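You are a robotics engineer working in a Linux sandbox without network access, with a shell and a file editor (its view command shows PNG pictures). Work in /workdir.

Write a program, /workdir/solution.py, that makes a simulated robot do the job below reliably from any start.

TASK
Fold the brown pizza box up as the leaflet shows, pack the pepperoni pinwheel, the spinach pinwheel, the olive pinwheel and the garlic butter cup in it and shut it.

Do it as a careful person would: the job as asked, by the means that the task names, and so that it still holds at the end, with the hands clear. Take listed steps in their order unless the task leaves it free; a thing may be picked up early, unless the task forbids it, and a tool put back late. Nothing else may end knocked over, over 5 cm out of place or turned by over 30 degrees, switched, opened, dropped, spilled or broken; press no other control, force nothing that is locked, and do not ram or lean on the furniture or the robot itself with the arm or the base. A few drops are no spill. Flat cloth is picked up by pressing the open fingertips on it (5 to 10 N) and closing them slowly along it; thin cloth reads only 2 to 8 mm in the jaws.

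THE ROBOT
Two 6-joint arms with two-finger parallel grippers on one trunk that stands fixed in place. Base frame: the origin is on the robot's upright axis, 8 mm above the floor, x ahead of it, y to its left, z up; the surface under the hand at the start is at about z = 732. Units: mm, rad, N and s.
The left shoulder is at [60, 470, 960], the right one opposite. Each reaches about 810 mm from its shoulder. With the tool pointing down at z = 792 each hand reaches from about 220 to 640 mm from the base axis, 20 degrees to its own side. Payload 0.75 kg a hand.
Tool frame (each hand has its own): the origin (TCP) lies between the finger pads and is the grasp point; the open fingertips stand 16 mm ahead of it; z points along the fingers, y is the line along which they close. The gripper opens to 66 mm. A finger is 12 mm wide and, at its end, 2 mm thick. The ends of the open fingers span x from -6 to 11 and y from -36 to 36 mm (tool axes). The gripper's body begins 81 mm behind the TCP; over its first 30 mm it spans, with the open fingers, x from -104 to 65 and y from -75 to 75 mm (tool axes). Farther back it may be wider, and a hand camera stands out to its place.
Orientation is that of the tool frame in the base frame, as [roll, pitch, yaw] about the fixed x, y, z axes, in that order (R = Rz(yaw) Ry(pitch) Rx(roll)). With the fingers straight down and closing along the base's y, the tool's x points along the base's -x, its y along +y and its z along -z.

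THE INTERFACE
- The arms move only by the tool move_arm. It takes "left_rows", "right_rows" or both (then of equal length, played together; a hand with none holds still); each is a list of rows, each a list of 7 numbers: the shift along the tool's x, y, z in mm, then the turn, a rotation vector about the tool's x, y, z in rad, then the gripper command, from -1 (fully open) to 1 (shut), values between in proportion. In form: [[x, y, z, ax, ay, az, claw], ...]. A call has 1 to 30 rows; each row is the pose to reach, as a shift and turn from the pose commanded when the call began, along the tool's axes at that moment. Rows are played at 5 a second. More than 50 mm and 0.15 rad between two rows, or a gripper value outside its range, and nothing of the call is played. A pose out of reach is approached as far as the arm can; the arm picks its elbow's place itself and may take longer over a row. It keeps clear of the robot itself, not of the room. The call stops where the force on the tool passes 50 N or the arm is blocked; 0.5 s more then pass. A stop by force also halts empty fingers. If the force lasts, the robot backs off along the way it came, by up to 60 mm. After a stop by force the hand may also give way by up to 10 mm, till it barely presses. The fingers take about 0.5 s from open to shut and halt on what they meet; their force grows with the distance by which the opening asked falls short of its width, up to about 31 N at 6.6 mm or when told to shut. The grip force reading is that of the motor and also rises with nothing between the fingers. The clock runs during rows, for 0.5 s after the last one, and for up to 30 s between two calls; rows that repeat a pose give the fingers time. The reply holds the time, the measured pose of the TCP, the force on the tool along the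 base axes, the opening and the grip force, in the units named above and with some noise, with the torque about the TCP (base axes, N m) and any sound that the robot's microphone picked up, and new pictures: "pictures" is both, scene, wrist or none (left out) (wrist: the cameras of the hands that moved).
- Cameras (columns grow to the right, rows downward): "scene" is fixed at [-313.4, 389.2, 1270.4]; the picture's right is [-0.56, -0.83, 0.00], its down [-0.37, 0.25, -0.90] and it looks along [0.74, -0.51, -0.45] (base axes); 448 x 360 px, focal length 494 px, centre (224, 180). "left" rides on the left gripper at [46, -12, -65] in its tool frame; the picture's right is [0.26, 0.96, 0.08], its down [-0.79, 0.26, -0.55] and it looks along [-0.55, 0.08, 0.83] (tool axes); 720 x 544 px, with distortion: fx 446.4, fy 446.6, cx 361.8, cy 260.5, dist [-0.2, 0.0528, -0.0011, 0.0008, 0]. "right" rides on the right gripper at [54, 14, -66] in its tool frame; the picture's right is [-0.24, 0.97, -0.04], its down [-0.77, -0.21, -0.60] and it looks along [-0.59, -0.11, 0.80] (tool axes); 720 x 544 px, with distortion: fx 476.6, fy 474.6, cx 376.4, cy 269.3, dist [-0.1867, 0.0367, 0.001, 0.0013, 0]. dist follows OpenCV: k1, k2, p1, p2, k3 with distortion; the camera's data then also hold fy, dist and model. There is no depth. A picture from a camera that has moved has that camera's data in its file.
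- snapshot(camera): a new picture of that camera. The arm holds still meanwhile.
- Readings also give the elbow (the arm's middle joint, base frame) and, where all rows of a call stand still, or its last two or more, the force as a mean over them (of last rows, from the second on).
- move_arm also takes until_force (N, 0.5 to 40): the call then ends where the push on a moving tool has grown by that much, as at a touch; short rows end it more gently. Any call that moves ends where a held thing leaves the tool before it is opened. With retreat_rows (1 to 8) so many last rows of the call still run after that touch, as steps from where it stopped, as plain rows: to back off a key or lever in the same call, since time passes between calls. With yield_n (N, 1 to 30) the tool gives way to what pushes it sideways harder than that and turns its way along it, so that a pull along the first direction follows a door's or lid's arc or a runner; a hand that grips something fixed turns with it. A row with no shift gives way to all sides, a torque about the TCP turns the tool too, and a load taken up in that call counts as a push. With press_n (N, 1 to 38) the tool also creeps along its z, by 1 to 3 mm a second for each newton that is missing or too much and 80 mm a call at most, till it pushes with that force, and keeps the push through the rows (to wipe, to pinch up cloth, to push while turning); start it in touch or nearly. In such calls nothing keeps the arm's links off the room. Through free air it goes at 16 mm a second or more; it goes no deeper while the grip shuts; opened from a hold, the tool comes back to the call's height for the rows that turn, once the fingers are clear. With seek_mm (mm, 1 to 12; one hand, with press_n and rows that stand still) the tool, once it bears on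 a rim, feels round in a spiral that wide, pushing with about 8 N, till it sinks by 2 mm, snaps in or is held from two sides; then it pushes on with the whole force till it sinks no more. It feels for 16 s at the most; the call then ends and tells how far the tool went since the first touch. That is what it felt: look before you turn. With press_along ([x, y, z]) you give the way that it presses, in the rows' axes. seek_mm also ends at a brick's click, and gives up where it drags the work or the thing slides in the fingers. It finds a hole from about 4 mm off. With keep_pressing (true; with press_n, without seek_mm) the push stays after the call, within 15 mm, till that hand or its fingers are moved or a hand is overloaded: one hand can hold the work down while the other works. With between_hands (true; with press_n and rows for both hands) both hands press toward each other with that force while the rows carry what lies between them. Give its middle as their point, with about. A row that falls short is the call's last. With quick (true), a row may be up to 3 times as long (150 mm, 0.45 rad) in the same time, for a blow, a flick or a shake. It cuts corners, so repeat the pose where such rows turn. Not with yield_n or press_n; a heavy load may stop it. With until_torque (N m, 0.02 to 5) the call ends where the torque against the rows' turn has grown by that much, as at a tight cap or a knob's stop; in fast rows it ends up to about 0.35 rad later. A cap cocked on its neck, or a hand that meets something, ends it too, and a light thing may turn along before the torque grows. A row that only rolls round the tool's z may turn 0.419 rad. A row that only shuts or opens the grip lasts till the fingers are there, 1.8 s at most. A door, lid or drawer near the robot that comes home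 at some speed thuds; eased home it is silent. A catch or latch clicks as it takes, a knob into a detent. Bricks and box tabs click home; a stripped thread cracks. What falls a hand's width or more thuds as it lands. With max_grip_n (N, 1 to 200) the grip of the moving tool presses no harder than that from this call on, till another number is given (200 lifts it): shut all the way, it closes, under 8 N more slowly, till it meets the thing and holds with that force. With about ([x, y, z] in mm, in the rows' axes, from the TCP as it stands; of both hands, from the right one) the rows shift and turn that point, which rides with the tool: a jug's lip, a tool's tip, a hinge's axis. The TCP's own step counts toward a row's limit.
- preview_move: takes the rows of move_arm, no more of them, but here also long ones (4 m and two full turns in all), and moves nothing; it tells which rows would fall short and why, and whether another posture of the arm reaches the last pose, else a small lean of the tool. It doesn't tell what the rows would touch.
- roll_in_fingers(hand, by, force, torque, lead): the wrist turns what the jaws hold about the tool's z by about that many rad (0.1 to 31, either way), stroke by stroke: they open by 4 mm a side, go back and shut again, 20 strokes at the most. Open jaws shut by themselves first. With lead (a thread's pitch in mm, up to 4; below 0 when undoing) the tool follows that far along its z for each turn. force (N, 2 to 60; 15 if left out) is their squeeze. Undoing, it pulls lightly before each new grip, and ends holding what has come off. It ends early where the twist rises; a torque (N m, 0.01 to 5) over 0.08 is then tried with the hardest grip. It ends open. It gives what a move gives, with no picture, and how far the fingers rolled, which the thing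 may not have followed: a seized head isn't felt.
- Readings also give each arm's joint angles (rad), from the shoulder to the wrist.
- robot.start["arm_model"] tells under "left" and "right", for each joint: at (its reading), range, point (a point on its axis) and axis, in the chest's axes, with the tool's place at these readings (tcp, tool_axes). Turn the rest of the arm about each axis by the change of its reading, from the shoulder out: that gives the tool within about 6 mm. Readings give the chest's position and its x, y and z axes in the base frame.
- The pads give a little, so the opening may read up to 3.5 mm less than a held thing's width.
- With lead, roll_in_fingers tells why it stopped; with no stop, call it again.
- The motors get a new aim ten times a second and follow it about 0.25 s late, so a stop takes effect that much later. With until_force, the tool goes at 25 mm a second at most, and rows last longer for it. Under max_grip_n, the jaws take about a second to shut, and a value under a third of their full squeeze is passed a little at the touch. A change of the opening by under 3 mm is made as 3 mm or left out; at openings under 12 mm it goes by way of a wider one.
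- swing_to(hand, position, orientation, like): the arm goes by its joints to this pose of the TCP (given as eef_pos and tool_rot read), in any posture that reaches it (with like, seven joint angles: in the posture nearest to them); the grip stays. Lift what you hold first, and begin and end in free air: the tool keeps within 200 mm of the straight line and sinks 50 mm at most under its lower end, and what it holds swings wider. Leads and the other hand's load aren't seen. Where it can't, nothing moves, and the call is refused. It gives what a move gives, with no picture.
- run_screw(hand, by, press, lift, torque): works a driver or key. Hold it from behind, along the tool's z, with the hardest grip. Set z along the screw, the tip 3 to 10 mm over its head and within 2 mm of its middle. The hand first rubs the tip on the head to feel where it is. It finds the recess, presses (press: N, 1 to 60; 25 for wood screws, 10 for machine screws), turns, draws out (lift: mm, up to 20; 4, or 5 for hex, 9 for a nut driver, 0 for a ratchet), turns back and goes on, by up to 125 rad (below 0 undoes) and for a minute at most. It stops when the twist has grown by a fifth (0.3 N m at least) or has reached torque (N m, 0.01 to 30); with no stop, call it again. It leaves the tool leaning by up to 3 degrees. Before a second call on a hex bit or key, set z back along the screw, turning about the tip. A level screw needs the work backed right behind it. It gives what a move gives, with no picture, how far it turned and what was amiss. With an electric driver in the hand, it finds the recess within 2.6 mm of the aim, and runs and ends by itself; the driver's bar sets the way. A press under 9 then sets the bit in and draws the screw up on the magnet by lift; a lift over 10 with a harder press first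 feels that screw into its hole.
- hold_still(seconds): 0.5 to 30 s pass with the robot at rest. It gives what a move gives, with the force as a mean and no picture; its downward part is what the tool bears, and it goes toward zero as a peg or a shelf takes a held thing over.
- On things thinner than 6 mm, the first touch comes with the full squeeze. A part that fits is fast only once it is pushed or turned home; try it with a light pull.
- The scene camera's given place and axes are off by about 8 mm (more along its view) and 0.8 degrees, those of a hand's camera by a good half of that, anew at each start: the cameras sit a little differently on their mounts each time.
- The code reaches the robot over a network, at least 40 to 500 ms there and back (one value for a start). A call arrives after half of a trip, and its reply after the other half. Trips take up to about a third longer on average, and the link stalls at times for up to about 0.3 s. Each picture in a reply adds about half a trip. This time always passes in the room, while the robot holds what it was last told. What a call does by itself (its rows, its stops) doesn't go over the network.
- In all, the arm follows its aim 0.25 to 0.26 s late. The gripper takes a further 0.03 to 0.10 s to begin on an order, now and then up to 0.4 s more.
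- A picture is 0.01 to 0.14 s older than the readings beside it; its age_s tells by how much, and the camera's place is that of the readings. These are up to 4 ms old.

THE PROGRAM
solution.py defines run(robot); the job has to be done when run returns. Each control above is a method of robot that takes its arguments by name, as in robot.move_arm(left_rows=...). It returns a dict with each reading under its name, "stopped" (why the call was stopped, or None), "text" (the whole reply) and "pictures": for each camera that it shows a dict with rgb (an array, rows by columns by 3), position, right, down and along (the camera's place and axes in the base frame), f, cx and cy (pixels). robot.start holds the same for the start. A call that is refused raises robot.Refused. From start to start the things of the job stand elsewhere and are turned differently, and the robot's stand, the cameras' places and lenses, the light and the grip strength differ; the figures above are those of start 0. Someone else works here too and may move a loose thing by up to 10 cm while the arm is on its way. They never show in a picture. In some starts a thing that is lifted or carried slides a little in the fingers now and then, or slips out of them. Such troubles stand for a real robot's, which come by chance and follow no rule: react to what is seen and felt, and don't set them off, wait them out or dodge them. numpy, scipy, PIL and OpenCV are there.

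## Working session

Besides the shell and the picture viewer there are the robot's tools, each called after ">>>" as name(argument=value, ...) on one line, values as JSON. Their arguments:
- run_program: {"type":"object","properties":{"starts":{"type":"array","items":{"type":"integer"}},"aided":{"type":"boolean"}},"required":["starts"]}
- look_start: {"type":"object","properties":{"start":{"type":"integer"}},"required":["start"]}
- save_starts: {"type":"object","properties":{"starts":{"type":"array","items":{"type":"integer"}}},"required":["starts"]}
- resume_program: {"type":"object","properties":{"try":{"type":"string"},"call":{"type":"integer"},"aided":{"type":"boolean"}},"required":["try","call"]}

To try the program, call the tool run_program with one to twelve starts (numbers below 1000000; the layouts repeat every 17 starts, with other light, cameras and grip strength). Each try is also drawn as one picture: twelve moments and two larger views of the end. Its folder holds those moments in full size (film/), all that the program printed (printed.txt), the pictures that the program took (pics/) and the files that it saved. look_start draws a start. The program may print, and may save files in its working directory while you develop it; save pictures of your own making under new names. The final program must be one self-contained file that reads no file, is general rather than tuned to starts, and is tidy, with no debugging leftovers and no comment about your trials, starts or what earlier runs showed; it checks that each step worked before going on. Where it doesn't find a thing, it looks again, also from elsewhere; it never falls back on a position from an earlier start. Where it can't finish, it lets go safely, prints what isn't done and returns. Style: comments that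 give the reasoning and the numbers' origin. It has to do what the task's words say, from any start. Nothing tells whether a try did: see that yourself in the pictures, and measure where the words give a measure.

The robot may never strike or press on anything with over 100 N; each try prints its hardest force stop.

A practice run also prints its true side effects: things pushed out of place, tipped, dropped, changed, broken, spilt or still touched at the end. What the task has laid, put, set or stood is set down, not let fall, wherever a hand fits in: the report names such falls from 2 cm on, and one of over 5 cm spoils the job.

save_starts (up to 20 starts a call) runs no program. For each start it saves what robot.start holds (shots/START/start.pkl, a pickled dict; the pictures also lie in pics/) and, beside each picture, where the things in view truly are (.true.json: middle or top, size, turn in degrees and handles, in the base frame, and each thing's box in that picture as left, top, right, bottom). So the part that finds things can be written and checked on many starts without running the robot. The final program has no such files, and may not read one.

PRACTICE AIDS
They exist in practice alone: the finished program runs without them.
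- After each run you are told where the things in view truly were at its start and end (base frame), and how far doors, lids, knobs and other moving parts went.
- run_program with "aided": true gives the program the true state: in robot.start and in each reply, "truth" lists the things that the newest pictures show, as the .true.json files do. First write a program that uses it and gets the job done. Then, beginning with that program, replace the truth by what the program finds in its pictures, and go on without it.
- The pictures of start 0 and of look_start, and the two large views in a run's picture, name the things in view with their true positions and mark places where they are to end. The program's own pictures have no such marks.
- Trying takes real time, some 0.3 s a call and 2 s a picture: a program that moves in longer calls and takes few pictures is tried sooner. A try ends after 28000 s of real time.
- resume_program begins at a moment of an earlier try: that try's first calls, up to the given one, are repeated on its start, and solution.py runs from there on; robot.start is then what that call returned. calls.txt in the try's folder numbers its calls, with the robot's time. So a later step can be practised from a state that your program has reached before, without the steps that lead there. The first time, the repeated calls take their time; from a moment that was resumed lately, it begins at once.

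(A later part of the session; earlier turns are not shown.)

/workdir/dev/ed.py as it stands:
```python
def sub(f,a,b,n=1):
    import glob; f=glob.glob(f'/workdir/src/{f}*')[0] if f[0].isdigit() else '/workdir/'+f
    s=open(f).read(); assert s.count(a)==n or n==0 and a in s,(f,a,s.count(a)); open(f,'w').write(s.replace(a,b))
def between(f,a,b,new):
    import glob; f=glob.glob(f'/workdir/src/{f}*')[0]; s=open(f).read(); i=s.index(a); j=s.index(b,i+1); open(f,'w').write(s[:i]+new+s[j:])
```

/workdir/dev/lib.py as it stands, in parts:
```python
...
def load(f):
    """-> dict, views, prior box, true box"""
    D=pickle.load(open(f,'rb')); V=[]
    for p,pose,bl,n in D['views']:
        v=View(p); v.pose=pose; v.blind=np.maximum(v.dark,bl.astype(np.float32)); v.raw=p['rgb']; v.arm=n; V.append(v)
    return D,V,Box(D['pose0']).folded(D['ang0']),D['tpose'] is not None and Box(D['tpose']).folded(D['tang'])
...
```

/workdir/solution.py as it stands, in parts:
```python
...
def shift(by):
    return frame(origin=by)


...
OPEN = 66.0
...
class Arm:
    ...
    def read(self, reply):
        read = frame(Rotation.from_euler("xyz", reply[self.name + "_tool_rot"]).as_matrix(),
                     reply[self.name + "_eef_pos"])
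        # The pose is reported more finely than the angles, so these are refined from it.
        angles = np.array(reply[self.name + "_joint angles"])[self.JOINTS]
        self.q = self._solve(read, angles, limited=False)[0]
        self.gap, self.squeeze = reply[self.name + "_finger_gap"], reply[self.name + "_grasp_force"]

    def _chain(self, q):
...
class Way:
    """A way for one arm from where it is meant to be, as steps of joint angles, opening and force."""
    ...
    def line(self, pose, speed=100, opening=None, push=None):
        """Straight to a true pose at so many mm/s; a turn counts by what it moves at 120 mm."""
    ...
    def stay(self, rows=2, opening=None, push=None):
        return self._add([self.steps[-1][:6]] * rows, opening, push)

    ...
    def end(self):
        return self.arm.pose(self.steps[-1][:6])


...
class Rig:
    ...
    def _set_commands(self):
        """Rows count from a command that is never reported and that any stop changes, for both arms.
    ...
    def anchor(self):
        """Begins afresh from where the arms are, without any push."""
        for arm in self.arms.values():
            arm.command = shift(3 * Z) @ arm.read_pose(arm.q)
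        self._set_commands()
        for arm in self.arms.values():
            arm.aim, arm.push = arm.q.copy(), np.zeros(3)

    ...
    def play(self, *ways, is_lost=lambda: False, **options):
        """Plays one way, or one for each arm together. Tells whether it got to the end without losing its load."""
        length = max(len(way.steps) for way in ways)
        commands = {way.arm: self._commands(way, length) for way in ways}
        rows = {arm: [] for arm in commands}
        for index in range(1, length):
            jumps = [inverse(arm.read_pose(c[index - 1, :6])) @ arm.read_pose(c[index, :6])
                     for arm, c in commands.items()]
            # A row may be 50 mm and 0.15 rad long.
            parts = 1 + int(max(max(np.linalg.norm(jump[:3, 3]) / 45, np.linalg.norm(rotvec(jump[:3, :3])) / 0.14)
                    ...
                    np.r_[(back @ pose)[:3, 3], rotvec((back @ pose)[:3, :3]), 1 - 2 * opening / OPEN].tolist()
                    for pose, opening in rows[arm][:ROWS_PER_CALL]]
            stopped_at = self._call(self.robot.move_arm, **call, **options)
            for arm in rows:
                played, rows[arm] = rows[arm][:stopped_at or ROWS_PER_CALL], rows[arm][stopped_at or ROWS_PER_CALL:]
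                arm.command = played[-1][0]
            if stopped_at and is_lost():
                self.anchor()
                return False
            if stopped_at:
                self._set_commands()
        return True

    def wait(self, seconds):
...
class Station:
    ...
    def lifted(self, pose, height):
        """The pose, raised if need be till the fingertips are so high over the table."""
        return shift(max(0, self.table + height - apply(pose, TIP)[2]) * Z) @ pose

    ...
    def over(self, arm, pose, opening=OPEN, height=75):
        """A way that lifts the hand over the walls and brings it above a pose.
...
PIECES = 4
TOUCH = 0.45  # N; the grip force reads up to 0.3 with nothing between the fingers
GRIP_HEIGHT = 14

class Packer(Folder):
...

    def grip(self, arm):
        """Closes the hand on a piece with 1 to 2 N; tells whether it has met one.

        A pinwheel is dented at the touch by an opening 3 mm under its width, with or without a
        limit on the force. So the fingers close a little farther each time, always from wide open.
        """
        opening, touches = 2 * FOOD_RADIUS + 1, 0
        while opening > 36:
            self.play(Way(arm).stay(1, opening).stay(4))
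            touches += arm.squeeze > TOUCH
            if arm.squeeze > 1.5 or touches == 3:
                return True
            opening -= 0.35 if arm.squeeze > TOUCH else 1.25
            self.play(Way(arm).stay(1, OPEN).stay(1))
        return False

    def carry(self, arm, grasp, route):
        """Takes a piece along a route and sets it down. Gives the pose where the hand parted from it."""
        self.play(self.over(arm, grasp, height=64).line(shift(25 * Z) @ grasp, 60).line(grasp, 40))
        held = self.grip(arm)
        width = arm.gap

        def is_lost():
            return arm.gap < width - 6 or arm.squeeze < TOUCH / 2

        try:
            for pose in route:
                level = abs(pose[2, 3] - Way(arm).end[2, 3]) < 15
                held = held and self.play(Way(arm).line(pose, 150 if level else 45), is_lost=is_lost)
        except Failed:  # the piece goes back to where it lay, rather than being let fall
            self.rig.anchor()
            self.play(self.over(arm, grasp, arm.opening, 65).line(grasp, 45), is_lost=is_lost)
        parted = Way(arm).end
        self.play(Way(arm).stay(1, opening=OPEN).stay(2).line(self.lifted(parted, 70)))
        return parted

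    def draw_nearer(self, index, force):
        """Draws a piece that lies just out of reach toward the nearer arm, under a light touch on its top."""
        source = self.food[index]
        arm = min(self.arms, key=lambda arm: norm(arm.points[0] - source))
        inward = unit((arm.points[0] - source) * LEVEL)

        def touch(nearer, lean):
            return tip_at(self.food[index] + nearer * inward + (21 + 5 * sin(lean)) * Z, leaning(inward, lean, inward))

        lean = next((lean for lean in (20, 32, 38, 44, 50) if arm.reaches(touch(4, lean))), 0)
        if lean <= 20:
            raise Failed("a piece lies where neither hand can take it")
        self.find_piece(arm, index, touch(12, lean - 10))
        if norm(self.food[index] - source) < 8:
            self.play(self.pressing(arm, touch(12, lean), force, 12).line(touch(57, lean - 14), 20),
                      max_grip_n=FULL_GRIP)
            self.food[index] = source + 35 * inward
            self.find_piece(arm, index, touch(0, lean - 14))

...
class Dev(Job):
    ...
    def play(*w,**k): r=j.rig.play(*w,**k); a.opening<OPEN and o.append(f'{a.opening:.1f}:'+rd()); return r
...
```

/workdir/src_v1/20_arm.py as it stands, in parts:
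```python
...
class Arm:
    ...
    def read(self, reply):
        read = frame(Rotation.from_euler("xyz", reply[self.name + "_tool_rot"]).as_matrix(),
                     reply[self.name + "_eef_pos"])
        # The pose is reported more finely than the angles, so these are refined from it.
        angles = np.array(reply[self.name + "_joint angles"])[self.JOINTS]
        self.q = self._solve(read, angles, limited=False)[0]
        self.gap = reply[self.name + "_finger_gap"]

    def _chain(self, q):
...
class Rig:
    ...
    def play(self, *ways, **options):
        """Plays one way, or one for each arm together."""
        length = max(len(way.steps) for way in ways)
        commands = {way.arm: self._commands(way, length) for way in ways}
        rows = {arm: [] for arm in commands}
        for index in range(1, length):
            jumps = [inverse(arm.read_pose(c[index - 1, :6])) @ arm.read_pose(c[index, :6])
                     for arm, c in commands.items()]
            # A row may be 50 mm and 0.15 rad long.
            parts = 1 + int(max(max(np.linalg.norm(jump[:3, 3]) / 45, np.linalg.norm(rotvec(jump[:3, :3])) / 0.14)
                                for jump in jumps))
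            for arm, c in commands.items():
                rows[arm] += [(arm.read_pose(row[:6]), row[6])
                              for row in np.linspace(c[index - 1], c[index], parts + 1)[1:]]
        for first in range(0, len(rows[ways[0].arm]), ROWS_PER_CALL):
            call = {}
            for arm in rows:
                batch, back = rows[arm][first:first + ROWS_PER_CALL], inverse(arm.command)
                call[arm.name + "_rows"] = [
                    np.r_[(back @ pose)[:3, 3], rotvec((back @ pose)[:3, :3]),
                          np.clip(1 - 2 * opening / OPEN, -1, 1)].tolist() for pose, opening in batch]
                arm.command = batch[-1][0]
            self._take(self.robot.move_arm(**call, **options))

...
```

```bash
cd /workdir
python3 - <<'EOF'
exec(open('/workdir/dev/ed.py').read())
between('80','    def grip(self','    def draw_nearer','''    def carry(self, arm, grasp, route):
        """Takes a piece along a route and sets it down. Gives the pose where the hand parted from it."""
        self.play(self.over(arm, grasp, height=64).line(shift(25 * Z) @ grasp, 60).line(grasp, 40))
        self.play(Way(arm).stay(1, opening=0).stay(4), max_grip_n=GENTLE_GRIP)
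        width = arm.gap

        def is_lost():
            return arm.gap < max(35, width - 6)

        try:
            for pose in route:
                if not is_lost():
                    level = abs(pose[2, 3] - Way(arm).end[2, 3]) < 15
                    self.play(Way(arm).line(pose, 150 if level else 45), is_lost=is_lost)
        except Failed:  # the piece goes back to where it lay, rather than being let fall
            self.rig.anchor()
            self.play(self.over(arm, grasp, 0, 65).line(grasp, 45), is_lost=is_lost)
        parted = Way(arm).end
        self.play(Way(arm).stay(1, opening=OPEN).stay(2).line(self.lifted(parted, 70)))
        return parted

''')
sub('80','TOUCH = 0.45  # N; the grip force reads up to 0.3 with nothing between the fingers\n','GENTLE_GRIP = 2\n')
sub('20','''        """Plays one way, or one for each arm together. Tells whether it got to the end without losing its load."""''','''        """Plays one way, or one for each arm together."""''')
sub('20','''                return False
            if stopped_at:
                self._set_commands()
        return True
''','''                return
            if stopped_at:
                self._set_commands()
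''')
sub('20','''        self.gap, self.squeeze = reply[self.name + "_finger_gap"], reply[self.name + "_grasp_force"]
''','''        self.gap = reply[self.name + "_finger_gap"]
''')
EOF
sed -n '/def end_contact/,/def crease(/p' runs/053_start133/solution.py; ./lg 059_125 'STEP centre' 'DONE centre' 190 | grep -E 'slide|L ' | head -40
```

```text
    def end_contact(self, arm, clearance=None):
        """The tool pose, in the box's frame, with a fingertip at this arm's end of the box.

        Without a clearance, it is where the finger can come down freely.
        """
        if arm is self.left:
            y, z, lean = (INNER_EDGE, -1, 30) if self.box.angles["front"] < 45 else (FRONT + HALF_CARD, 9, 30)
        else:
            y, z, lean = (FLAP_EDGE, -1, 7) if self.box.angles["flap"] < 45 else (FLAP - HALF_CARD, -1, 12)
        if clearance is None:
            clearance = 10 + self.overhang * (arm is self.right)
        return tip_at((15, y + arm.side * clearance, z), leaning(arm.side * Y, lean, -X), arm.side * OPEN / 2)

    def slide(self, arms, move, spin):
        begin = self.box.pose
        down = {self.left: -5 * Z * (self.box.angles["front"] < 45), self.right: -5 * Z}
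        beside = {arm: begin @ self.end_contact(arm) for arm in arms}
        self.play(*(self.over(arm, beside[arm]).line(shift(12 * Z) @ beside[arm])
                    .line(begin @ self.end_contact(arm, 10), 30).stay(2, push=down[arm]) for arm in arms))
        rows = int((norm(move) + 6 * abs(spin)) / 8) + 2
        path = [frame(turn(Z, spin * part) @ begin[:3, :3], begin[:3, 3] + move * part)
                for part in np.linspace(0, 1, rows)]
        ways = []
        for arm in arms:
            contact = self.end_contact(arm, 0)
            drag = 4 * unit(((path[-1] - begin) @ contact)[:3, 3])
            way = Way(arm).through([begin @ self.end_contact(arm, gap) for gap in (7, 4, 2, 0)])
            grip = down[arm] - 5 * arm.side * begin[:3, 1]
            ways.append(way.stay(3, push=grip).stay(1, push=grip + drag).through([pose @ contact for pose in path]))
        self.play(*ways)
        self.box.pose = path[-1]
        self.play(*(Way(arm).line(path[-1] @ self.end_contact(arm), 30, push=down[arm] / 3).by(80 * Z, push=0 * Z)
                    for arm in arms))

    def move_box(self, x, y, yaw):
        """Slides the box to a place between the fingertips of both hands."""
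        for _ in range(10):
            begin = self.box.pose
            move, spin = vec(x, y, begin[2, 3]) - begin[:3, 3], yaw - np.degrees(rotvec(begin[:3, :3])[2])
            if abs(move[0]) < 10 and abs(move[1]) < 15 and abs(spin) < 3:
                return
            arms = self.arms
            if not self.left.reaches(shift(-15 * Y) @ begin @ self.end_contact(self.left, 0)):
                arms, move, spin = [self.right], 70 * begin[:3, 1], 0
            self.play(*(self.over(arm, begin @ self.end_contact(arm)) for arm in arms))
            self.look(arms)
            if norm(self.box.pose[:3, 3] - begin[:3, 3]) < 8:
                self.slide(arms, move, spin)
                self.look(arms, reach=32)
        raise Failed("the box does not slide to where both hands reach it")

    def crease(self, name, along):
[88] L move_box:1057 n105 0.88 e[0.8 -1.1 0.6]
[89 196s] P slide:1035 l[15 150 2] d[-1.9 -0.3 -2] F[0 2 11] g66/0.1 r[35 -262 0] d[-1.3 -2.1 -3] F[3 -1 5] g66/0.1 | 312 -145 750 yaw -4
[90 202s] P slide:1036 l[36 289 -0] d[-3 1.5 -4.5] F[3 -5 -0] g66/0.0 r[67 -124 -0] d[-2.3 -1.9 -3.3] F[-5 -5 8] g66/0.1 | 316 -123 751 yaw -3
[93 204s] L FAIL move_box:1062<centre_blank:1601
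[99] L look:975 n384 0.90 e[0.9 -1 -0]
[105] L move_box:1057 n110 0.88 e[0.6 -1.3 0.6]
[106 243s] P slide:1035 l[16 149 2] d[0.3 -1.1 -1.8] F[-0 4 12] g66/0.6 r[27 -262 1] d[-2.3 -1.5 -2.6] F[2 1 5] g66/0.0
[107 248s] P slide:1036 l[39 289 -0] d[-3.4 2.1 -4.4] F[3 -6 -0] g66/0.1 r[60 -124 -0] d[-3.1 -1.4 -3.3] F[-5 -5 6] g66/0.0 | 319 -102 751 yaw -2
[110 251s] L FAIL move_box:1062<centre_blank:1601
[115] L look:975 n385 0.91 e[1 -0.8 -0]
[121] L move_box:1057 n112 0.92 e[0.5 -1.5 0.6]
[122 288s] P slide:1035 l[13 151 2] d[-1.6 0.8 -2] F[-3 3 12] g66/0.0 r[21 -261 0] d[-1.7 -1.2 -2.8] F[2 1 6] g66/0.0
[123 293s] P slide:1036 l[43 289 -0] d[-2 3 -4.4] F[2 -5 -2] g66/0.2 r[55 -126 0] d[-2.4 -1.6 -3.2] F[-5 -5 5] g66/0.0 | 323 -79 751 yaw -1
[126 296s] L FAIL move_box:1062<centre_blank:1601
[131] L look:975 n394 0.98 e[0.4 -0.3 -0.1]
[137] L move_box:1057 n129 0.92 e[0.1 -0.9 0.5]
[138 333s] P slide:1035 l[11 151 2] d[-2.3 0.6 -1.8] F[-3 5 12] g66/0.1 r[14 -261 0] d[-1.9 -1.4 -2.9] F[3 0 6] g66/0.0
[139 338s] P slide:1036 l[47 287 -0] d[-2.2 2.7 -4.5] F[2 -4 -3] g66/0.1 r[51 -128 -0] d[-1.1 -2.6 -3.5] F[-4 -6 7] g66/0.0 | 327 -55 751 yaw -0
[142 341s] L FAIL move_box:1062<centre_blank:1601
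[147] L look:975 n399 0.99 e[0.4 -0.5 -0.1]
[153] L move_box:1057 n145 0.98 e[0.1 -1.1 0.5]
[154 380s] P slide:1035 l[9 150 2] d[-2 0.1 -1.9] F[-1 3 9] g66/0.0 r[6 -262 0] d[-1.4 -2.2 -2.9] F[1 -0 5] g66/0.1
[155 386s] P slide:1036 l[49 287 -1] d[-2.7 3.9 -4.7] F[4 -4 -2] g66/0.1 r[44 -128 -0] d[-2.1 -1.7 -3.2] F[-4 -8 9] g66/0.0 | 331 -36 751 yaw -0
[158 388s] L FAIL move_box:1062<centre_blank:1601
[163] L look:975 n380 0.98 e[0.2 -0.5 -0.2]
[169] L move_box:1057 n143 0.99 e[0 -1.1 0.4]
[170 427s] P slide:1035 l[7 150 2] d[-1.7 -0.4 -2.1] F[0 0 10] g66/0.0 r[3 -261 0] d[-1.1 -0.9 -3.2] F[2 0 10] g66/0.0
[171 433s] P slide:1036 l[50 286 -1] d[-2.6 3.4 -4.8] F[4 -4 -2] g66/0.2 r[41 -130 0] d[-1.5 -2.3 -3.1] F[-4 -7 7] g66/0.0 | 334 -17 751 yaw 0
[174 436s] L FAIL move_box:1062<centre_blank:1601 | 335 -17 751 yaw 0
[178] L look:975 n379 0.99 e[-0.2 0.1 -0.1]
[184] L move_box:1057 n144 0.98 e[-0.3 -0.5 0.4]
[185 473s] P slide:1035 l[4 150 2] d[-1.9 0.1 -2.1] F[-4 1 10] g66/0.1 r[-1 -261 0] d[-1.2 -1.3 -3] F[2 1 10] g66/0.0 | 334 -17 750 yaw 0
[186 478s] P slide:1036 l[48 272 -0] d[-1.8 5.8 -4.4] F[-1 -2 -2] g66/0.0 r[35 -146 0] d[-1 -2.3 -3.1] F[-4 -7 10] g66/0.0 | 338 3 751 yaw 1
[189 481s] L FAIL move_box:1062<centre_blank:1601
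[193] L look:975 n397 0.99 e[-0.1 -0.6 -0.1]
[199] L move_box:1057 n143 1.00 e[-0.1 -0.8 0.3]
[200 519s] P slide:1035 l[2 149 2] d[-0.6 -0.6 -1.7] F[-2 -2 10] g66/0.2 r[-2 -262 0] d[-1.9 -1.9 -2.9] F[1 2 6] g66/0.0 | 338 3 750 yaw 1
[201 523s] P slide:1036 l[43 252 1] d[0 5.2 -2.7] F[-5 -0 1] g66/0.1 r[30 -165 0] d[-0.9 -1.7 -3.2] F[-4 -6 7] g66/0.0 | 342 18 751 yaw 0
[204 526s] L FAIL move_box:1062<centre_blank:1601
[208] L look:975 n410 0.99 e[-0.2 -0.3 -0.1]
```

```bash
cd /workdir && for r in runs/05[89]_*; do echo -n "${r:5:3}_${r:14}: "; grep -E '\] L (fold_ear|raise_panel|look)' $r/printed.txt | grep -oE '(fBE|nBE|fW|nW|flap):-?[0-9]+/-?[0-9]+' | tr '\n' ' ' | cut -c1-330; echo; grep -E 'DONE (bears|roll|back|flap|open|shut)' $r/printed.txt | sed -E 's/.*DONE ([a-z]+) \| [-0-9]+ [-0-9]+ [0-9]+ yaw [-0-9]+/\1/; s/(fFE|nFE|front|top|inner)[=?][-0-9]+ ?//g' | grep -E '^(bears|roll|shut)' | tr '\n' ';'; echo; done
```

```text
058_120: fBE:-7/-0 fBE:-6/-0 fBE:-6/-0 fBE:-7/-0 fBE:-7/-0 fBE:90/89 nBE:96/92 fW:14/17 nBE:101/92 fW:90/89 nBE:101/92 nBE:101/92 nW:12/15 nBE:101/92 nW:87/87 flap:20/22 nBE:102/92 flap:72/71 nBE:102/92 

bears  fS=77 fBE=89 nS=78 nBE=92;roll  fS=89 fBE=89 nS=89 nBE=92;shut  back=87 lid=92 flap=88 fS=89 fBE?89 fW=89 nS=90 nBE=89 nW=88;
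058_121: fBE:-7/-1 fBE:-7/-1 fBE:-7/-1 nBE:-7/-1 fBE:93/91 nBE:93/92 fW:13/16 nBE:101/92 fW:90/90 nBE:101/92 nBE:101/92 nW:10/13 fW:97/90 nBE:101/92 nW:85/86 flap:24/26 nBE:101/92 flap:72/71 nBE:101/92 

bears  fS=76 fBE=91 nS=77 nBE=92;roll  fS=89 fBE=91 nS=89 nBE=92;shut  back=87 lid=91 flap=88 fS=90 fBE?89 fW=90 nS=90 nBE=89 nW=88;
058_122: fBE:96/91 fBE:96/91 nBE:93/92 fBE:97/90 fW:15/17 fBE:97/90 fW:90/91 fBE:97/90 nBE:102/91 nW:11/15 fBE:97/90 nBE:102/91 nW:90/90 flap:15/23 fBE:97/90 nBE:107/91 flap:75/74 fBE:97/90 nBE:107/91 

bears  fS=77 fBE=91 nS=78 nBE=92;roll  fS=89 fBE=90 nS=89 nBE=91;shut tilt -1 back=90 lid=92 flap?89 fS=90 fBE?92 fW=91 nS=90 nBE=92 nW=90;
058_126: fBE:87/87 nBE:93/94 fW:12/16 nBE:98/93 fW:86/90 nBE:98/93 nBE:99/93 nW:10/13 nBE:99/93 nW:83/84 flap:21/25 nBE:100/93 flap:71/70 nBE:100/93 

bears  fS=78 fBE=87 nS=78 nBE=94;roll  fS=89 fBE=86 nS=89 nBE=93;shut tilt -1 back=89 lid=93 flap=87 fS=90 fBE?92 fW=90 nS=90 nBE=92 nW=88;
058_131: fBE:-7/-0 fBE:-6/-0 fBE:-6/-0 fBE:-6/-0 fBE:-6/-0 fBE:-6/-0 fBE:-6/-0 fBE:90/87 nBE:93/92 fW:18/19 nBE:107/92 fW:87/86 nBE:107/92 nBE:112/92 nW:13/13 nBE:112/92 nW:88/86 flap:24/24 nBE:112/92 flap:70/70 nBE:112/92 

bears  fS=77 fBE=87 nS=79 nBE=92;roll  fS=89 fBE=87 nS=89 nBE=92;shut tilt -1 back=90 lid=92 flap=88 fS=90 fBE?90 fW=88 nS=90 nBE=92 nW=88;
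058_132: fBE:-7/-1 fBE:-7/-1 fBE:-7/-1 fBE:90/91 nBE:93/92 flap:0/15 fW:13/14 nBE:104/91 flap:0/15 fW:90/89 nBE:104/91 flap:0/15 nBE:104/91 nW:8/15 flap:0/15 nBE:104/91 nW:20/24 flap:0/15 nBE:104/91 nW:87/87 flap:71/70 nBE:106/91 

bears  fS=76 fBE=91 nS=78 nBE=92;roll  fS=89 fBE=91 nS=89 nBE=91;shut  back=88 lid=92 flap=87 fS=90 fBE?89 fW=89 nS=90 nBE=89 nW=88;
059_119: fBE:-7/-1 fBE:-7/-1 fBE:-7/-1 fBE:-7/-1 fBE:93/91 nBE:93/90 fW:21/22 nBE:99/89 fW:83/83 nBE:99/89 fW:73/83 nBE:120/89 nW:19/19 fW:73/83 nBE:120/89 nW:85/85 flap:30/30 nBE:122/89 flap:70/69 nBE:122/89 

bears  fS=77 fBE=91 nS=78 nBE=90;roll  fS=89 fBE=91 nS=89 nBE=89;shut  back=87 lid=92 flap=88 fS=90 fBE?89 fW=88 nS=90 nBE=89 nW=88;
059_123: nBE:-7/-13 nBE:-7/-13 nBE:-7/-13 fBE:72/74 nBE:90/92 fBE:90/88 nBE:104/92 nBE:93/93 fBE:90/89 nBE:105/92 nBE:93/93 

bears  fS=79 fBE=74 nS=79 nBE=92;roll  fS=89 fBE=74 nS=89 nBE=92;
059_125: fBE:90/94 nBE:90/91 fW:28/28 fW:86/86 fBE:98/93 nBE:95/91 nW:24/22 fBE:98/93 nBE:95/91 nW:89/88 

bears  fS=78 fBE=94 nS=79 nBE=91;roll  fS=89 fBE=93 nS=89 nBE=91;
059_127: fBE:-7/-0 fBE:-7/-0 fBE:-7/-0 fBE:-7/-0 fBE:90/91 nBE:91/92 fW:22/22 fW:88/88 fW:81/88 nW:21/20 fW:81/88 nW:88/88 flap:26/28 flap:71/70 

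bears  fS=77 fBE=91 nS=78 nBE=92;roll  fS=89 fBE=91 nS=89 nBE=92;shut tilt -1 back=90 lid=92 flap=89 fS=90 fBE?91 fW?88 nS=90 nBE?92 nW=88;
059_128: 

059_129: fBE:89/91 nBE:92/92 fW:22/23 nBE:100/92 fW:87/87 nBE:100/92 fW:81/87 nBE:99/92 nW:20/21 nBE:99/92 nW:89/89 flap:29/30 nBE:102/92 flap:74/74 nBE:102/92 

bears  fS=77 fBE=91 nS=79 nBE=92;roll  fS=89 fBE=91 nS=89 nBE=92;shut tilt -1 back=90 lid=92 flap=88 fS=90 fBE?91 fW=88 nS=90 nBE?91 nW=88;
059_130: fBE:91/89 nBE:89/89 fW:20/20 nBE:94/89 fW:85/86 nBE:94/89 nBE:99/89 nW:13/14 nBE:99/89 nW:81/80 flap:24/25 nBE:101/89 flap:70/69 nBE:101/89 

bears  fS=78 fBE=89 nS=80 nBE=89;roll  fS=89 fBE=88 nS=89 nBE=87;
059_134: fBE:81/83 nBE:93/89 fW:3/0 nBE:100/89 fW:2/0 nBE:100/89 fW:21/19 nBE:100/89 fW:84/84 nBE:100/89 nBE:102/89 nW:18/17 nBE:102/89 nW:87/86 flap:29/29 fBE:87/83 nBE:102/89 flap:69/68 fBE:87/83 nBE:102/89 flap:58/68 fBE:101/82 fW:53/83 nBE:101/88 flap:58/68 fBE:100/82 fW:52/83 nBE:101/88 flap:59/68 fBE:100/82 fW:50/83 nBE:101/88 flap

bears  fS=78 fBE=83 nS=79 nBE=89;roll  fS=89 fBE=83 nS=89 nBE=89;
059_135: fBE:-7/-12 fBE:-7/-12 fBE:-7/-12 nBE:-8/-13 
```

```bash
cd /workdir && ./lg 059_123 'STEP bears' 'DONE bears' 170 | grep -vE 'away|view_from' | head -40; ./lg 059_134 'STEP bears' 'DONE bears' 170 | grep -E 'bend|fold_ear' | head -10
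```

```text
STEP bears call 246
[249 595s] P hold:1016 r[-40 -320 169] d[1.1 -0.4 1] F[5 3 -1] g66/0.0 | 391 -14 745 yaw 0 fS=78 fFE=82 nS=80 nFE=82 nBE=-13
[250 598s] P hold:1017 l[0 30 74] d[0.3 -0.3 0.4] F[-6 4 1] g66/0.1
[251] L hold:1018 n49 0.75 e[-4.2 -21.7 0.5] fS:86/78 fFE:90/82 nS:87/80 nBE:-7/-13
[252 603s] P hold:1019 l[0 30 3] d[0.5 -0.2 -1.2] F[-1 2 16] g66/0.0
[255 620s] P bend:1140 r[49 -58 14] d[0.6 -1.1 0.6] F[-6 -7 2] g32/0.0 | fS=79
[256 621s] P bend:1144 r[49 -58 14] d[1 -0.8 0.5] F[-6 -6 1] g32/0.0
[257 623s] P bend:1144 r[49 -58 14] d[0.9 -0.4 0.5] F[-5 -7 2] g32/0.1
[258 624s] P bend:1144 r[49 -57 14] d[0.7 -0.2 0.5] F[-2 -4 2] g32/0.0
[259 626s] P bend:1144 r[49 -57 14] d[0.7 -0.2 0.5] F[-3 -4 2] g32/0.0
[260 627s] P bend:1144 r[49 -57 14] d[0.7 -0.2 0.5] F[-2 -4 3] g32/0.1
[261 628s] P bend:1144 r[49 -57 14] d[0.7 -0.2 0.5] F[-2 -4 2] g32/0.0
[262 632s] P bend:1148 r[34 -116 75] d[0.7 0.6 1.3] F[-1 -1 -4] g32/0.1
[263 632s] L FAIL fold_ear:1187<fold_ears:1199 | fBE=74
[265] L look:975 n297 0.94 e[-0.1 -2.2 -0.1] fFE:90/82 fBE:72/74
[269 661s] P bend:1140 r[-54 -56 16] d[-1 0 -0] F[-5 -6 2] g31/0.0 | nBE=155
[270 663s] P bend:1144 r[-55 -55 16] d[-1.4 0.4 -0.2] F[-4 -6 2] g31/0.1 | nBE=156
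[271 664s] P bend:1144 r[-54 -55 15] d[-1.3 0.7 -0.5] F[-6 -5 2] g31/0.1
[272 665s] P bend:1144 r[-54 -55 15] d[-1.3 0.7 -0.5] F[-4 -5 2] g31/0.1
[273 667s] P bend:1144 r[-54 -55 15] d[-1.3 0.7 -0.5] F[-5 -6 1] g31/0.0
[274 668s] P bend:1144 r[-54 -55 15] d[-1.3 0.7 -0.5] F[-5 -6 1] g31/0.0
[275 669s] P bend:1144 r[-54 -55 15] d[-1.3 0.7 -0.5] F[-6 -6 2] g31/0.1
[276 673s] P bend:1148 r[-36 -116 75] d[-0.2 -0.2 1.2] F[-2 -1 -3] g31/0.0 | nS=79 nBE=92
[277] L fold_ear:1187 n50 0.99 e[0.2 -0.1 0.2] fFE:90/82 nBE:90/92
[279 676s] DONE bears
[502 1182s] P bend:1140 r[54 -55 19] d[-0.6 0.2 1.9] F[-7 -7 2] g31/0.0 | 392 -4 734 yaw -1 fBE=139
[503 1183s] P bend:1144 r[55 -55 18] d[-0.1 0.7 1.8] F[-5 -6 2] g31/0.0 | fBE=140
[504 1184s] P bend:1144 r[55 -55 18] d[-0.1 0.7 1.8] F[-5 -5 2] g31/0.0
[505 1186s] P bend:1144 r[55 -54 18] d[0.4 0.8 1.7] F[-7 -6 1] g31/0.0 | fBE=141
[506 1187s] P bend:1144 r[55 -54 18] d[0.4 0.8 1.7] F[-6 -6 2] g31/0.1
[507 1188s] P bend:1144 r[55 -54 18] d[0.4 0.8 1.7] F[-6 -6 2] g31/0.0
[508 1189s] P bend:1144 r[55 -54 18] d[0.4 0.9 1.7] F[-4 -4 1] g31/0.1
[509 1191s] P bend:1144 r[55 -54 18] d[0.4 0.9 1.7] F[-4 -5 2] g31/0.1
[510 1194s] P bend:1148 r[36 -117 72] d[-0.5 -0.4 -1] F[-0 -1 -4] g31/0.1 | fBE=83
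[511 1194s] L FAIL fold_ear:1187<fold_ears:1199
```

```bash
cd /workdir && ./lg 059_123 'STEP back' 'ZZZ' 210 | grep -E 'raise_back|TROUBLE|L |lay_lid|#' | tail -32; ./lg 059_130 'STEP nwing' 'DONE nwing' 170 | grep -E 'bend|raise_panel' | head -16
```

```text
[427 1164s] L FAIL fold_ear:1187<fold_ears:1199
[429] L look:975 n303 0.92 e[-0.3 -2 0.1] fBE:90/88 nBE:104/92
[440] L fold_ear:1187 n57 0.92 e[0.3 0 0.1] nBE:93/93
[444] L move_box:1057 n156 0.78 e[-0.6 -10.4 -0.4]
[449] L move_box:1062 n157 0.86 e[-0.2 -1.7 -0.2] nBE:99/92
[454] L hold:1018 n121 0.87 e[0.3 -4.4 -0.2] nBE:103/92
[457] L prise_up:1083 n57 1.00 e[-0.3 -4.1 0.6] nBE:103/92
[463 1278s] P raise_back:1304 r[-1 -27 221] d[-0.6 -1 0.3] F[-7 -11 -2] g66/0.1 | lid=106
[465 1284s] P raise_back:1309 r[0 -313 197] d[0.4 1.2 0.8] F[6 4 -1] g66/0.0 | lid=46
[467 1288s] L FAIL raise_back:1311<crease_back:1339 | 377 137 745 yaw 1
[469 1293s] L FAIL raise_back:1311<crease_back:1339
[471 1300s] L FAIL raise_back:1311<crease_back:1339
[482] L attempt:1638 n569 0.91 e[0.2 -0.5 -0.1] back:2/-0 lid:43/45 nBE:103/92
[487] L hold:1018 n147 0.91 e[0.2 -1.3 0.1] nBE:100/92
[490 1365s] P lay_lid:1328 r[-2 -356 1] d[-2 -0.6 -3.3] F[-6 -5 4] g65/0.0
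[492 1384s] P lay_lid:1330 r[-0 -355 85] d[-0.3 0.3 0.3] F[-1 -2 -4] g66/0.1 | 377 137 746 yaw 1
[496] L move_box:1057 n80 0.88 e[-6.3 -5.4 0.8] nBE:100/92
[501] L move_box:1062 n155 0.84 e[-1.2 -2.6 0.1] nBE:105/92
[505] L hold:1018 n125 0.90 e[-0.4 -2.1 -0.1] nBE:105/92
[516] L fold_ear:1187 n47 0.80 e[0.5 -1.3 0.2] fBE:90/89 nBE:105/92
[525] L fold_ear:1187 n56 0.98 e[0.6 -0.2 0.1] nBE:93/93
[529] L move_box:1057 n157 0.78 e[-0.9 -10 -0.1]
[534] L move_box:1062 n154 0.88 e[-0.2 -1.9 -0.2] nBE:100/93
[539] L hold:1018 n119 0.88 e[-0.1 -3.8 -0.1] nBE:103/93
[542] L prise_up:1083 n57 1.00 e[0.9 -4 0.4] nBE:103/93
[548 1539s] P raise_back:1304 r[-0 -27 220] d[-0.4 -1 -0.8] F[-7 -10 -2] g66/0.5 | lid=106
[550 1546s] P raise_back:1309 r[-1 -313 197] d[-0.7 0.7 0.1] F[6 2 -1] g66/0.0 | 376 130 745 yaw 1 lid=46
[552 1550s] L FAIL raise_back:1311<crease_back:1339
[554 1554s] L FAIL raise_back:1311<crease_back:1339
[556 1562s] L FAIL raise_back:1311<crease_back:1339
 self.raise_back(1)
 File "solution.py", line 1311, in raise_back
[480 1240s] P raise_panel:1160 r[-106 -263 41] d[1.9 1.1 0.9] F[4 5 -4] g66/0.1 | 373 169 732 yaw 10 nW=14
[481] L raise_panel:1167 n52 0.99 e[-1 -1.2 -0.2] nBE:99/89 nW:13/14
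[483 1249s] P bend:1140 r[-29 -297 25] d[-0.6 1.1 1.6] F[-7 -5 8] g66/0.1 | 371 170 732 yaw 12 nW=130
[484 1250s] P bend:1144 r[-27 -297 24] d[1.4 1.2 0] F[-8 -5 7] g66/0.0 | nW=135
[485 1252s] P bend:1144 r[-27 -297 24] d[1.4 1.2 0] F[-8 -6 5] g66/0.0
[486 1253s] P bend:1144 r[-27 -297 24] d[1.4 1.2 0] F[-7 -5 6] g66/0.1
[487 1254s] P bend:1144 r[-27 -297 24] d[1.4 1.2 0] F[-5 -5 6] g66/0.1
[488 1255s] P bend:1144 r[-27 -297 24] d[1.3 1 0.1] F[-7 -5 5] g66/0.0
[489 1257s] P bend:1144 r[-27 -297 24] d[1.3 1 0.1] F[-3 -2 4] g66/0.0
[490 1258s] P bend:1144 r[-27 -297 24] d[1.3 1 0.1] F[-3 -2 4] g66/0.1
[491 1259s] P bend:1144 r[-27 -297 24] d[1.3 1 0.1] F[-4 -4 5] g66/0.0
[492 1260s] P bend:1144 r[-27 -297 24] d[1.3 1.1 0.1] F[-5 -2 5] g66/0.0
[493 1262s] P bend:1144 r[-27 -297 24] d[1.3 1 0.1] F[-6 -6 4] g66/0.0
[494 1263s] P bend:1144 r[-27 -297 24] d[1.3 1.2 0.1] F[-2 -1 5] g66/0.1
[495 1265s] P bend:1148 r[-71 -297 74] d[0.8 1.4 0] F[0 -0 -4] g66/0.1 | nW=80
[497 1267s] P raise_panel:1164 r[-32 -324 102] d[-0.6 -1.1 -1.9] F[-1 -2 -5] g66/0.0
```

```bash
cd /workdir && grep -E 'P (raise_back|walk_under)' runs/059_start123/printed.txt | tail -18 | sed -E 's/(fFE|nFE|front|top|inner)[=?][-0-9]+ ?//g; s/ l\[.*\|/ |/' | cut -c1-200; grep -E 'P (raise_back)' runs/059_start134/printed.txt | head -2 | sed -E 's/(fFE|nFE|front|top|inner)[=?][-0-9]+ ?//g; s/ l\[.*\|/ |/' | cut -c1-200; ls runs/059_start123/pics | tail -30 | tr '\n' ' '; ./show 2 600 059_123:552
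```

```text
[369 969s] P walk_under:1104 r[  11. -349.    1.] d[-1.5 -1.6 -2.8] F[-1.  2.  9.] g64/0.0 | 368 141 745 yaw 1  fS=89 fBE=74 nS=89 nBE=92
[370 973s] P walk_under:1107 r[  12. -339.    8.] d[-1.2  1.2  0.3] F[  0. -12.  -4.] g66/6.0 | 368 142 745 yaw 1  lid=1 fS=89 fBE=74 nS=89 nBE=92
[371 980s] P walk_under:1108 r[   3. -338.   13.] d[1.1 0.6 1.4] F[ 6. -8. -3.] g66/6.5 | 369 142 745 yaw 1  lid=2 fS=89 fBE=74 nS=89 nBE=92
[372 983s] P walk_under:1115 r[   4. -338.   27.] d[2.  0.4 3.6] F[ 4. -8. -3.] g66/4.5 | 369 142 745 yaw 1  back=1 lid=4 fS=89 fBE=74 nS=89 nBE=92
[374 996s] P raise_back:1304 r[  1. -27. 220.] d[ 0.7 -1.5 -0.1] F[-4. -4.  0.] g64/0.5 | 369 142 745 yaw 1  back=10 lid=105 flap=1 fS=89 fBE=74 nS=89 nBE=92
[376 1003s] P raise_back:1309 r[   0. -314.  197.] d[ 0.4 -0.4  0.5] F[ 6.  3. -1.] g64/0.0 | 369 142 745 yaw 1  lid=48 flap=1 fS=89 fBE=74 nS=89 nBE=92
[458 1250s] P walk_under:1104 r[  11. -349.    1.] d[-1.7 -1.8 -3.1] F[-0. -0.  9.] g65/0.0 | 375 138 745 yaw 1  lid=1 flap=1 fS=89 fBE=87 nS=89 nBE=92
[459 1254s] P walk_under:1107 r[  11. -338.    9.] d[-1.5  2.2  1. ] F[  2. -10.  -3.] g66/1.4 | 376 138 745 yaw 1  lid=4 fS=89 fBE=87 nS=89 nBE=92
[460 1261s] P walk_under:1108 r[   3. -336.   14.] d[1.2 2.4 2.7] F[ 6. -6. -3.] g66/1.8 | 377 138 745 yaw 1  lid=4 fS=89 fBE=87 nS=89 nBE=92
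[461 1264s] P walk_under:1115 r[   3. -335.   28.] d[0.6 3.1 5.3] F[ 1. -7. -2.] g66/1.8 | 377 138 745 yaw 1  lid=8 fS=89 fBE=87 nS=89 nBE=92
[463 1278s] P raise_back:1304 r[ -1. -27. 221.] d[-0.6 -1.   0.3] F[ -7. -11.  -2.] g66/0.1 | 377 138 745 yaw 1  back=10 lid=106 fS=89 fBE=87 nS=89 nBE=92
[465 1284s] P raise_back:1309 r[   0. -313.  197.] d[0.4 1.2 0.8] F[ 6.  4. -1.] g66/0.0 | 377 138 745 yaw 1  lid=46 fS=89 fBE=87 nS=89 nBE=92
[543 1512s] P walk_under:1104 r[  11. -349.    1.] d[-1.3 -1.3 -2.7] F[ 0.  1. 10.] g66/0.0 | 375 131 745 yaw 1  lid=2 fS=89 fBE=89 nS=89 nBE=93
[544 1516s] P walk_under:1107 r[  12. -339.    8.] d[-0.9  2.   0.7] F[ -0. -11.  -4.] g66/0.1 | 375 131 745 yaw 1  lid=3 fS=89 fBE=89 nS=89 nBE=93
[545 1523s] P walk_under:1108 r[   3. -337.   13.] d[1.1 2.2 1.6] F[ 5. -6. -3.] g66/0.4 | 376 132 745 yaw 1  lid=4 fS=89 fBE=89 nS=89 nBE=93
[546 1526s] P walk_under:1115 r[   3. -336.   27.] d[0.4 2.7 4.2] F[ 1. -7. -3.] g66/0.1 | 376 131 745 yaw 1  lid=7 fS=89 fBE=89 nS=89 nBE=93
[548 1539s] P raise_back:1304 r[ -0. -27. 220.] d[-0.4 -1.  -0.8] F[ -7. -10.  -2.] g66/0.5 | 376 131 745 yaw 1  back=10 lid=106 fS=89 fBE=89 nS=89 nBE=93
[550 1546s] P raise_back:1309 r[  -1. -313.  197.] d[-0.7  0.7  0.1] F[ 6.  2. -1.] g66/0.0 | 376 130 745 yaw 1  lid=46 fS=89 fBE=89 nS=89 nBE=93
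[629 1525s] P raise_back:1304 r[ -1. -28. 222.] d[-1.2 -1.5  1.5] F[ -7. -10.  -2.] g64/0.7 | 372 127 734 yaw 0  back=77 lid=33 flap=1 fS=89 fBE=89 nS=89 nBE=89
[631 1532s] P raise_back:1309 r[   0. -314.  196.] d[ 0.3  0.1 -0.8] F[ 6.  3. -2.] g64/0.1 | 372 127 734 yaw 0  back=29 lid=13 flap=1 fS=89 fBE=83 nS=89 nBE=89
556_right.json 556_right.png 557_right.json 557_right.png 560_left.json 560_left.png 571_right.json 571_right.png 580_right.json 580_right.png 583_left.json 583_left.png 584_right.json 584_right.png 589_left.json 589_left.png 590_right.json 590_right.png 591_right.json 591_right.png 595_left.json 595_left.png 598_right.json 598_right.png 608_right.json 608_right.png 611_right.json 611_right.png 613_right.json 613_right.png 
```

View /workdir/v/sheet.png

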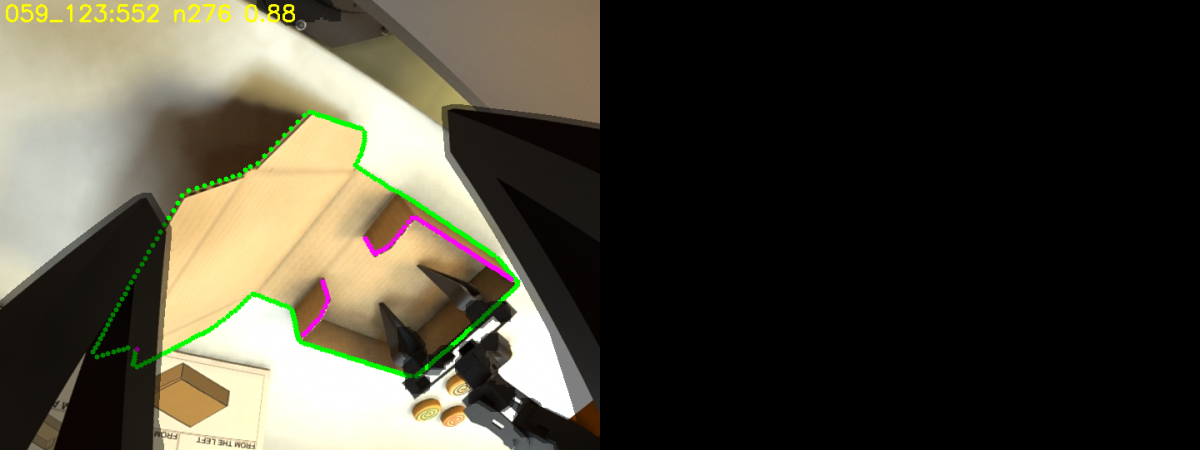

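```bash
cd /workdir; for r in runs/04[7]_* runs/05[3789]_*; do o=$(grep -E 'P (raise_back)' $r/printed.txt | sed -E 's/.*\|//' | while read l; do echo -n "$(echo $l | grep -oE ' back[=?][-0-9]+' | tr -d 'back=? ')/$(echo $l | grep -oE 'lid[=?][-0-9]+'| tr -d 'lid=? ') "; done); [ -n "$o" ] && echo "${r:5:3}_${r:14}: $o"; done; ./lg 059_127 'STEP shut' 'DONE shut' 200 | grep 'P shut'
```

```text
047_107: 90/15 54/2 90/15 90/5 
053_133: 90/15 34/1 90/16 39/3 
057_126: 29/87 5/37 
058_120: 90/15 32/ 90/16 39/3 
058_121: 90/15 32/ 90/15 39/ 
058_122: 90/15 33/ 90/15 39/3 
058_126: 90/15 33/1 90/16 39/3 
058_131: 8/8 90/16 33/4 90/16 39/5 
058_132: 90/14 33/2 90/14 38/2 
059_119: 79/30 31/12 85/22 37/8 
059_123: 10/105 /48 10/106 /46 10/106 /46 
059_125: 90/15 34/3 
059_127: 88/19 34/6 90/15 38/5 
059_129: 89/18 34/6 90/16 38/5 
059_130: 90/16 34/3 90/16 39/3 
059_134: 77/33 29/13 85/23 37/8 
STEP shut call 662
[664 1694s] P shut:1375 l[-0 104 40] d[-0.4 0.4 1.1] F[-4 3 2] g66/0.1 | 400 84 745 yaw 0 front=89 top=89 inner=90 lid=5 flap=70 fS=89 fBE=91 nS=89 nFE=90 nBE=91
[665 1701s] P shut:1377 r[0 -357 141] d[0.3 0.2 -1] F[-0 -0 2] g66/0.0 | fW=88 nW=88
[667 1713s] P shut:1385 r[2 -73 52] d[2.4 -2 1.5] F[-4 -5 4] g66/0.0 | 400 84 745 yaw 1 back=90 lid=67
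[668 1718s] P shut:1389 l[-0 81 83] d[-0.3 0.9 1] F[-5 8 2] g66/0.0 r[1 -73 50] d[1.2 -2 -1.1] F[-6 -11 3] g66/0.0 | back=86 lid=76 flap=108
[669 1723s] P shut:1390 r[1 -70 47] d[0.9 -0.3 1.9] F[-6 -11 6] g66/0.1 l[-0 86 60] d[-0.3 -0.1 0.4] F[2 2 1] g66/0.0 | back=90 lid=78 flap=116
[670 1726s] P shut:1392 l[-1 104 39] d[-0.8 0.6 0.6] F[-4 2 2] g66/0.1 r[-0 -70 44] d[-0.1 -1.1 -0.8] F[-5 -5 4] g66/0.0 | 400 84 745 yaw 0 back=89 lid=82 flap=94
[671 1729s] P shut:1395 r[0 -70 38] d[0.3 -2 -3.1] F[-3 -8 14] g66/0.0 | back=91 lid=92 flap=89 fBE=92 nBE=92
[673 1749s] P shut:1397 r[0 -78 72] d[0.1 -0.4 0.8] F[7 9 -3] g66/0.0 | back=90 fBE=91
[674 1754s] P shut:1398 l[-50 243 167] d[-0.5 -0.2 1] F[-0 1 -4] g66/0.1 r[-51 -417 166] d[-0.3 -0.3 0.7] F[5 3 -2] g66/0.0 | fS=90 nS=90
```

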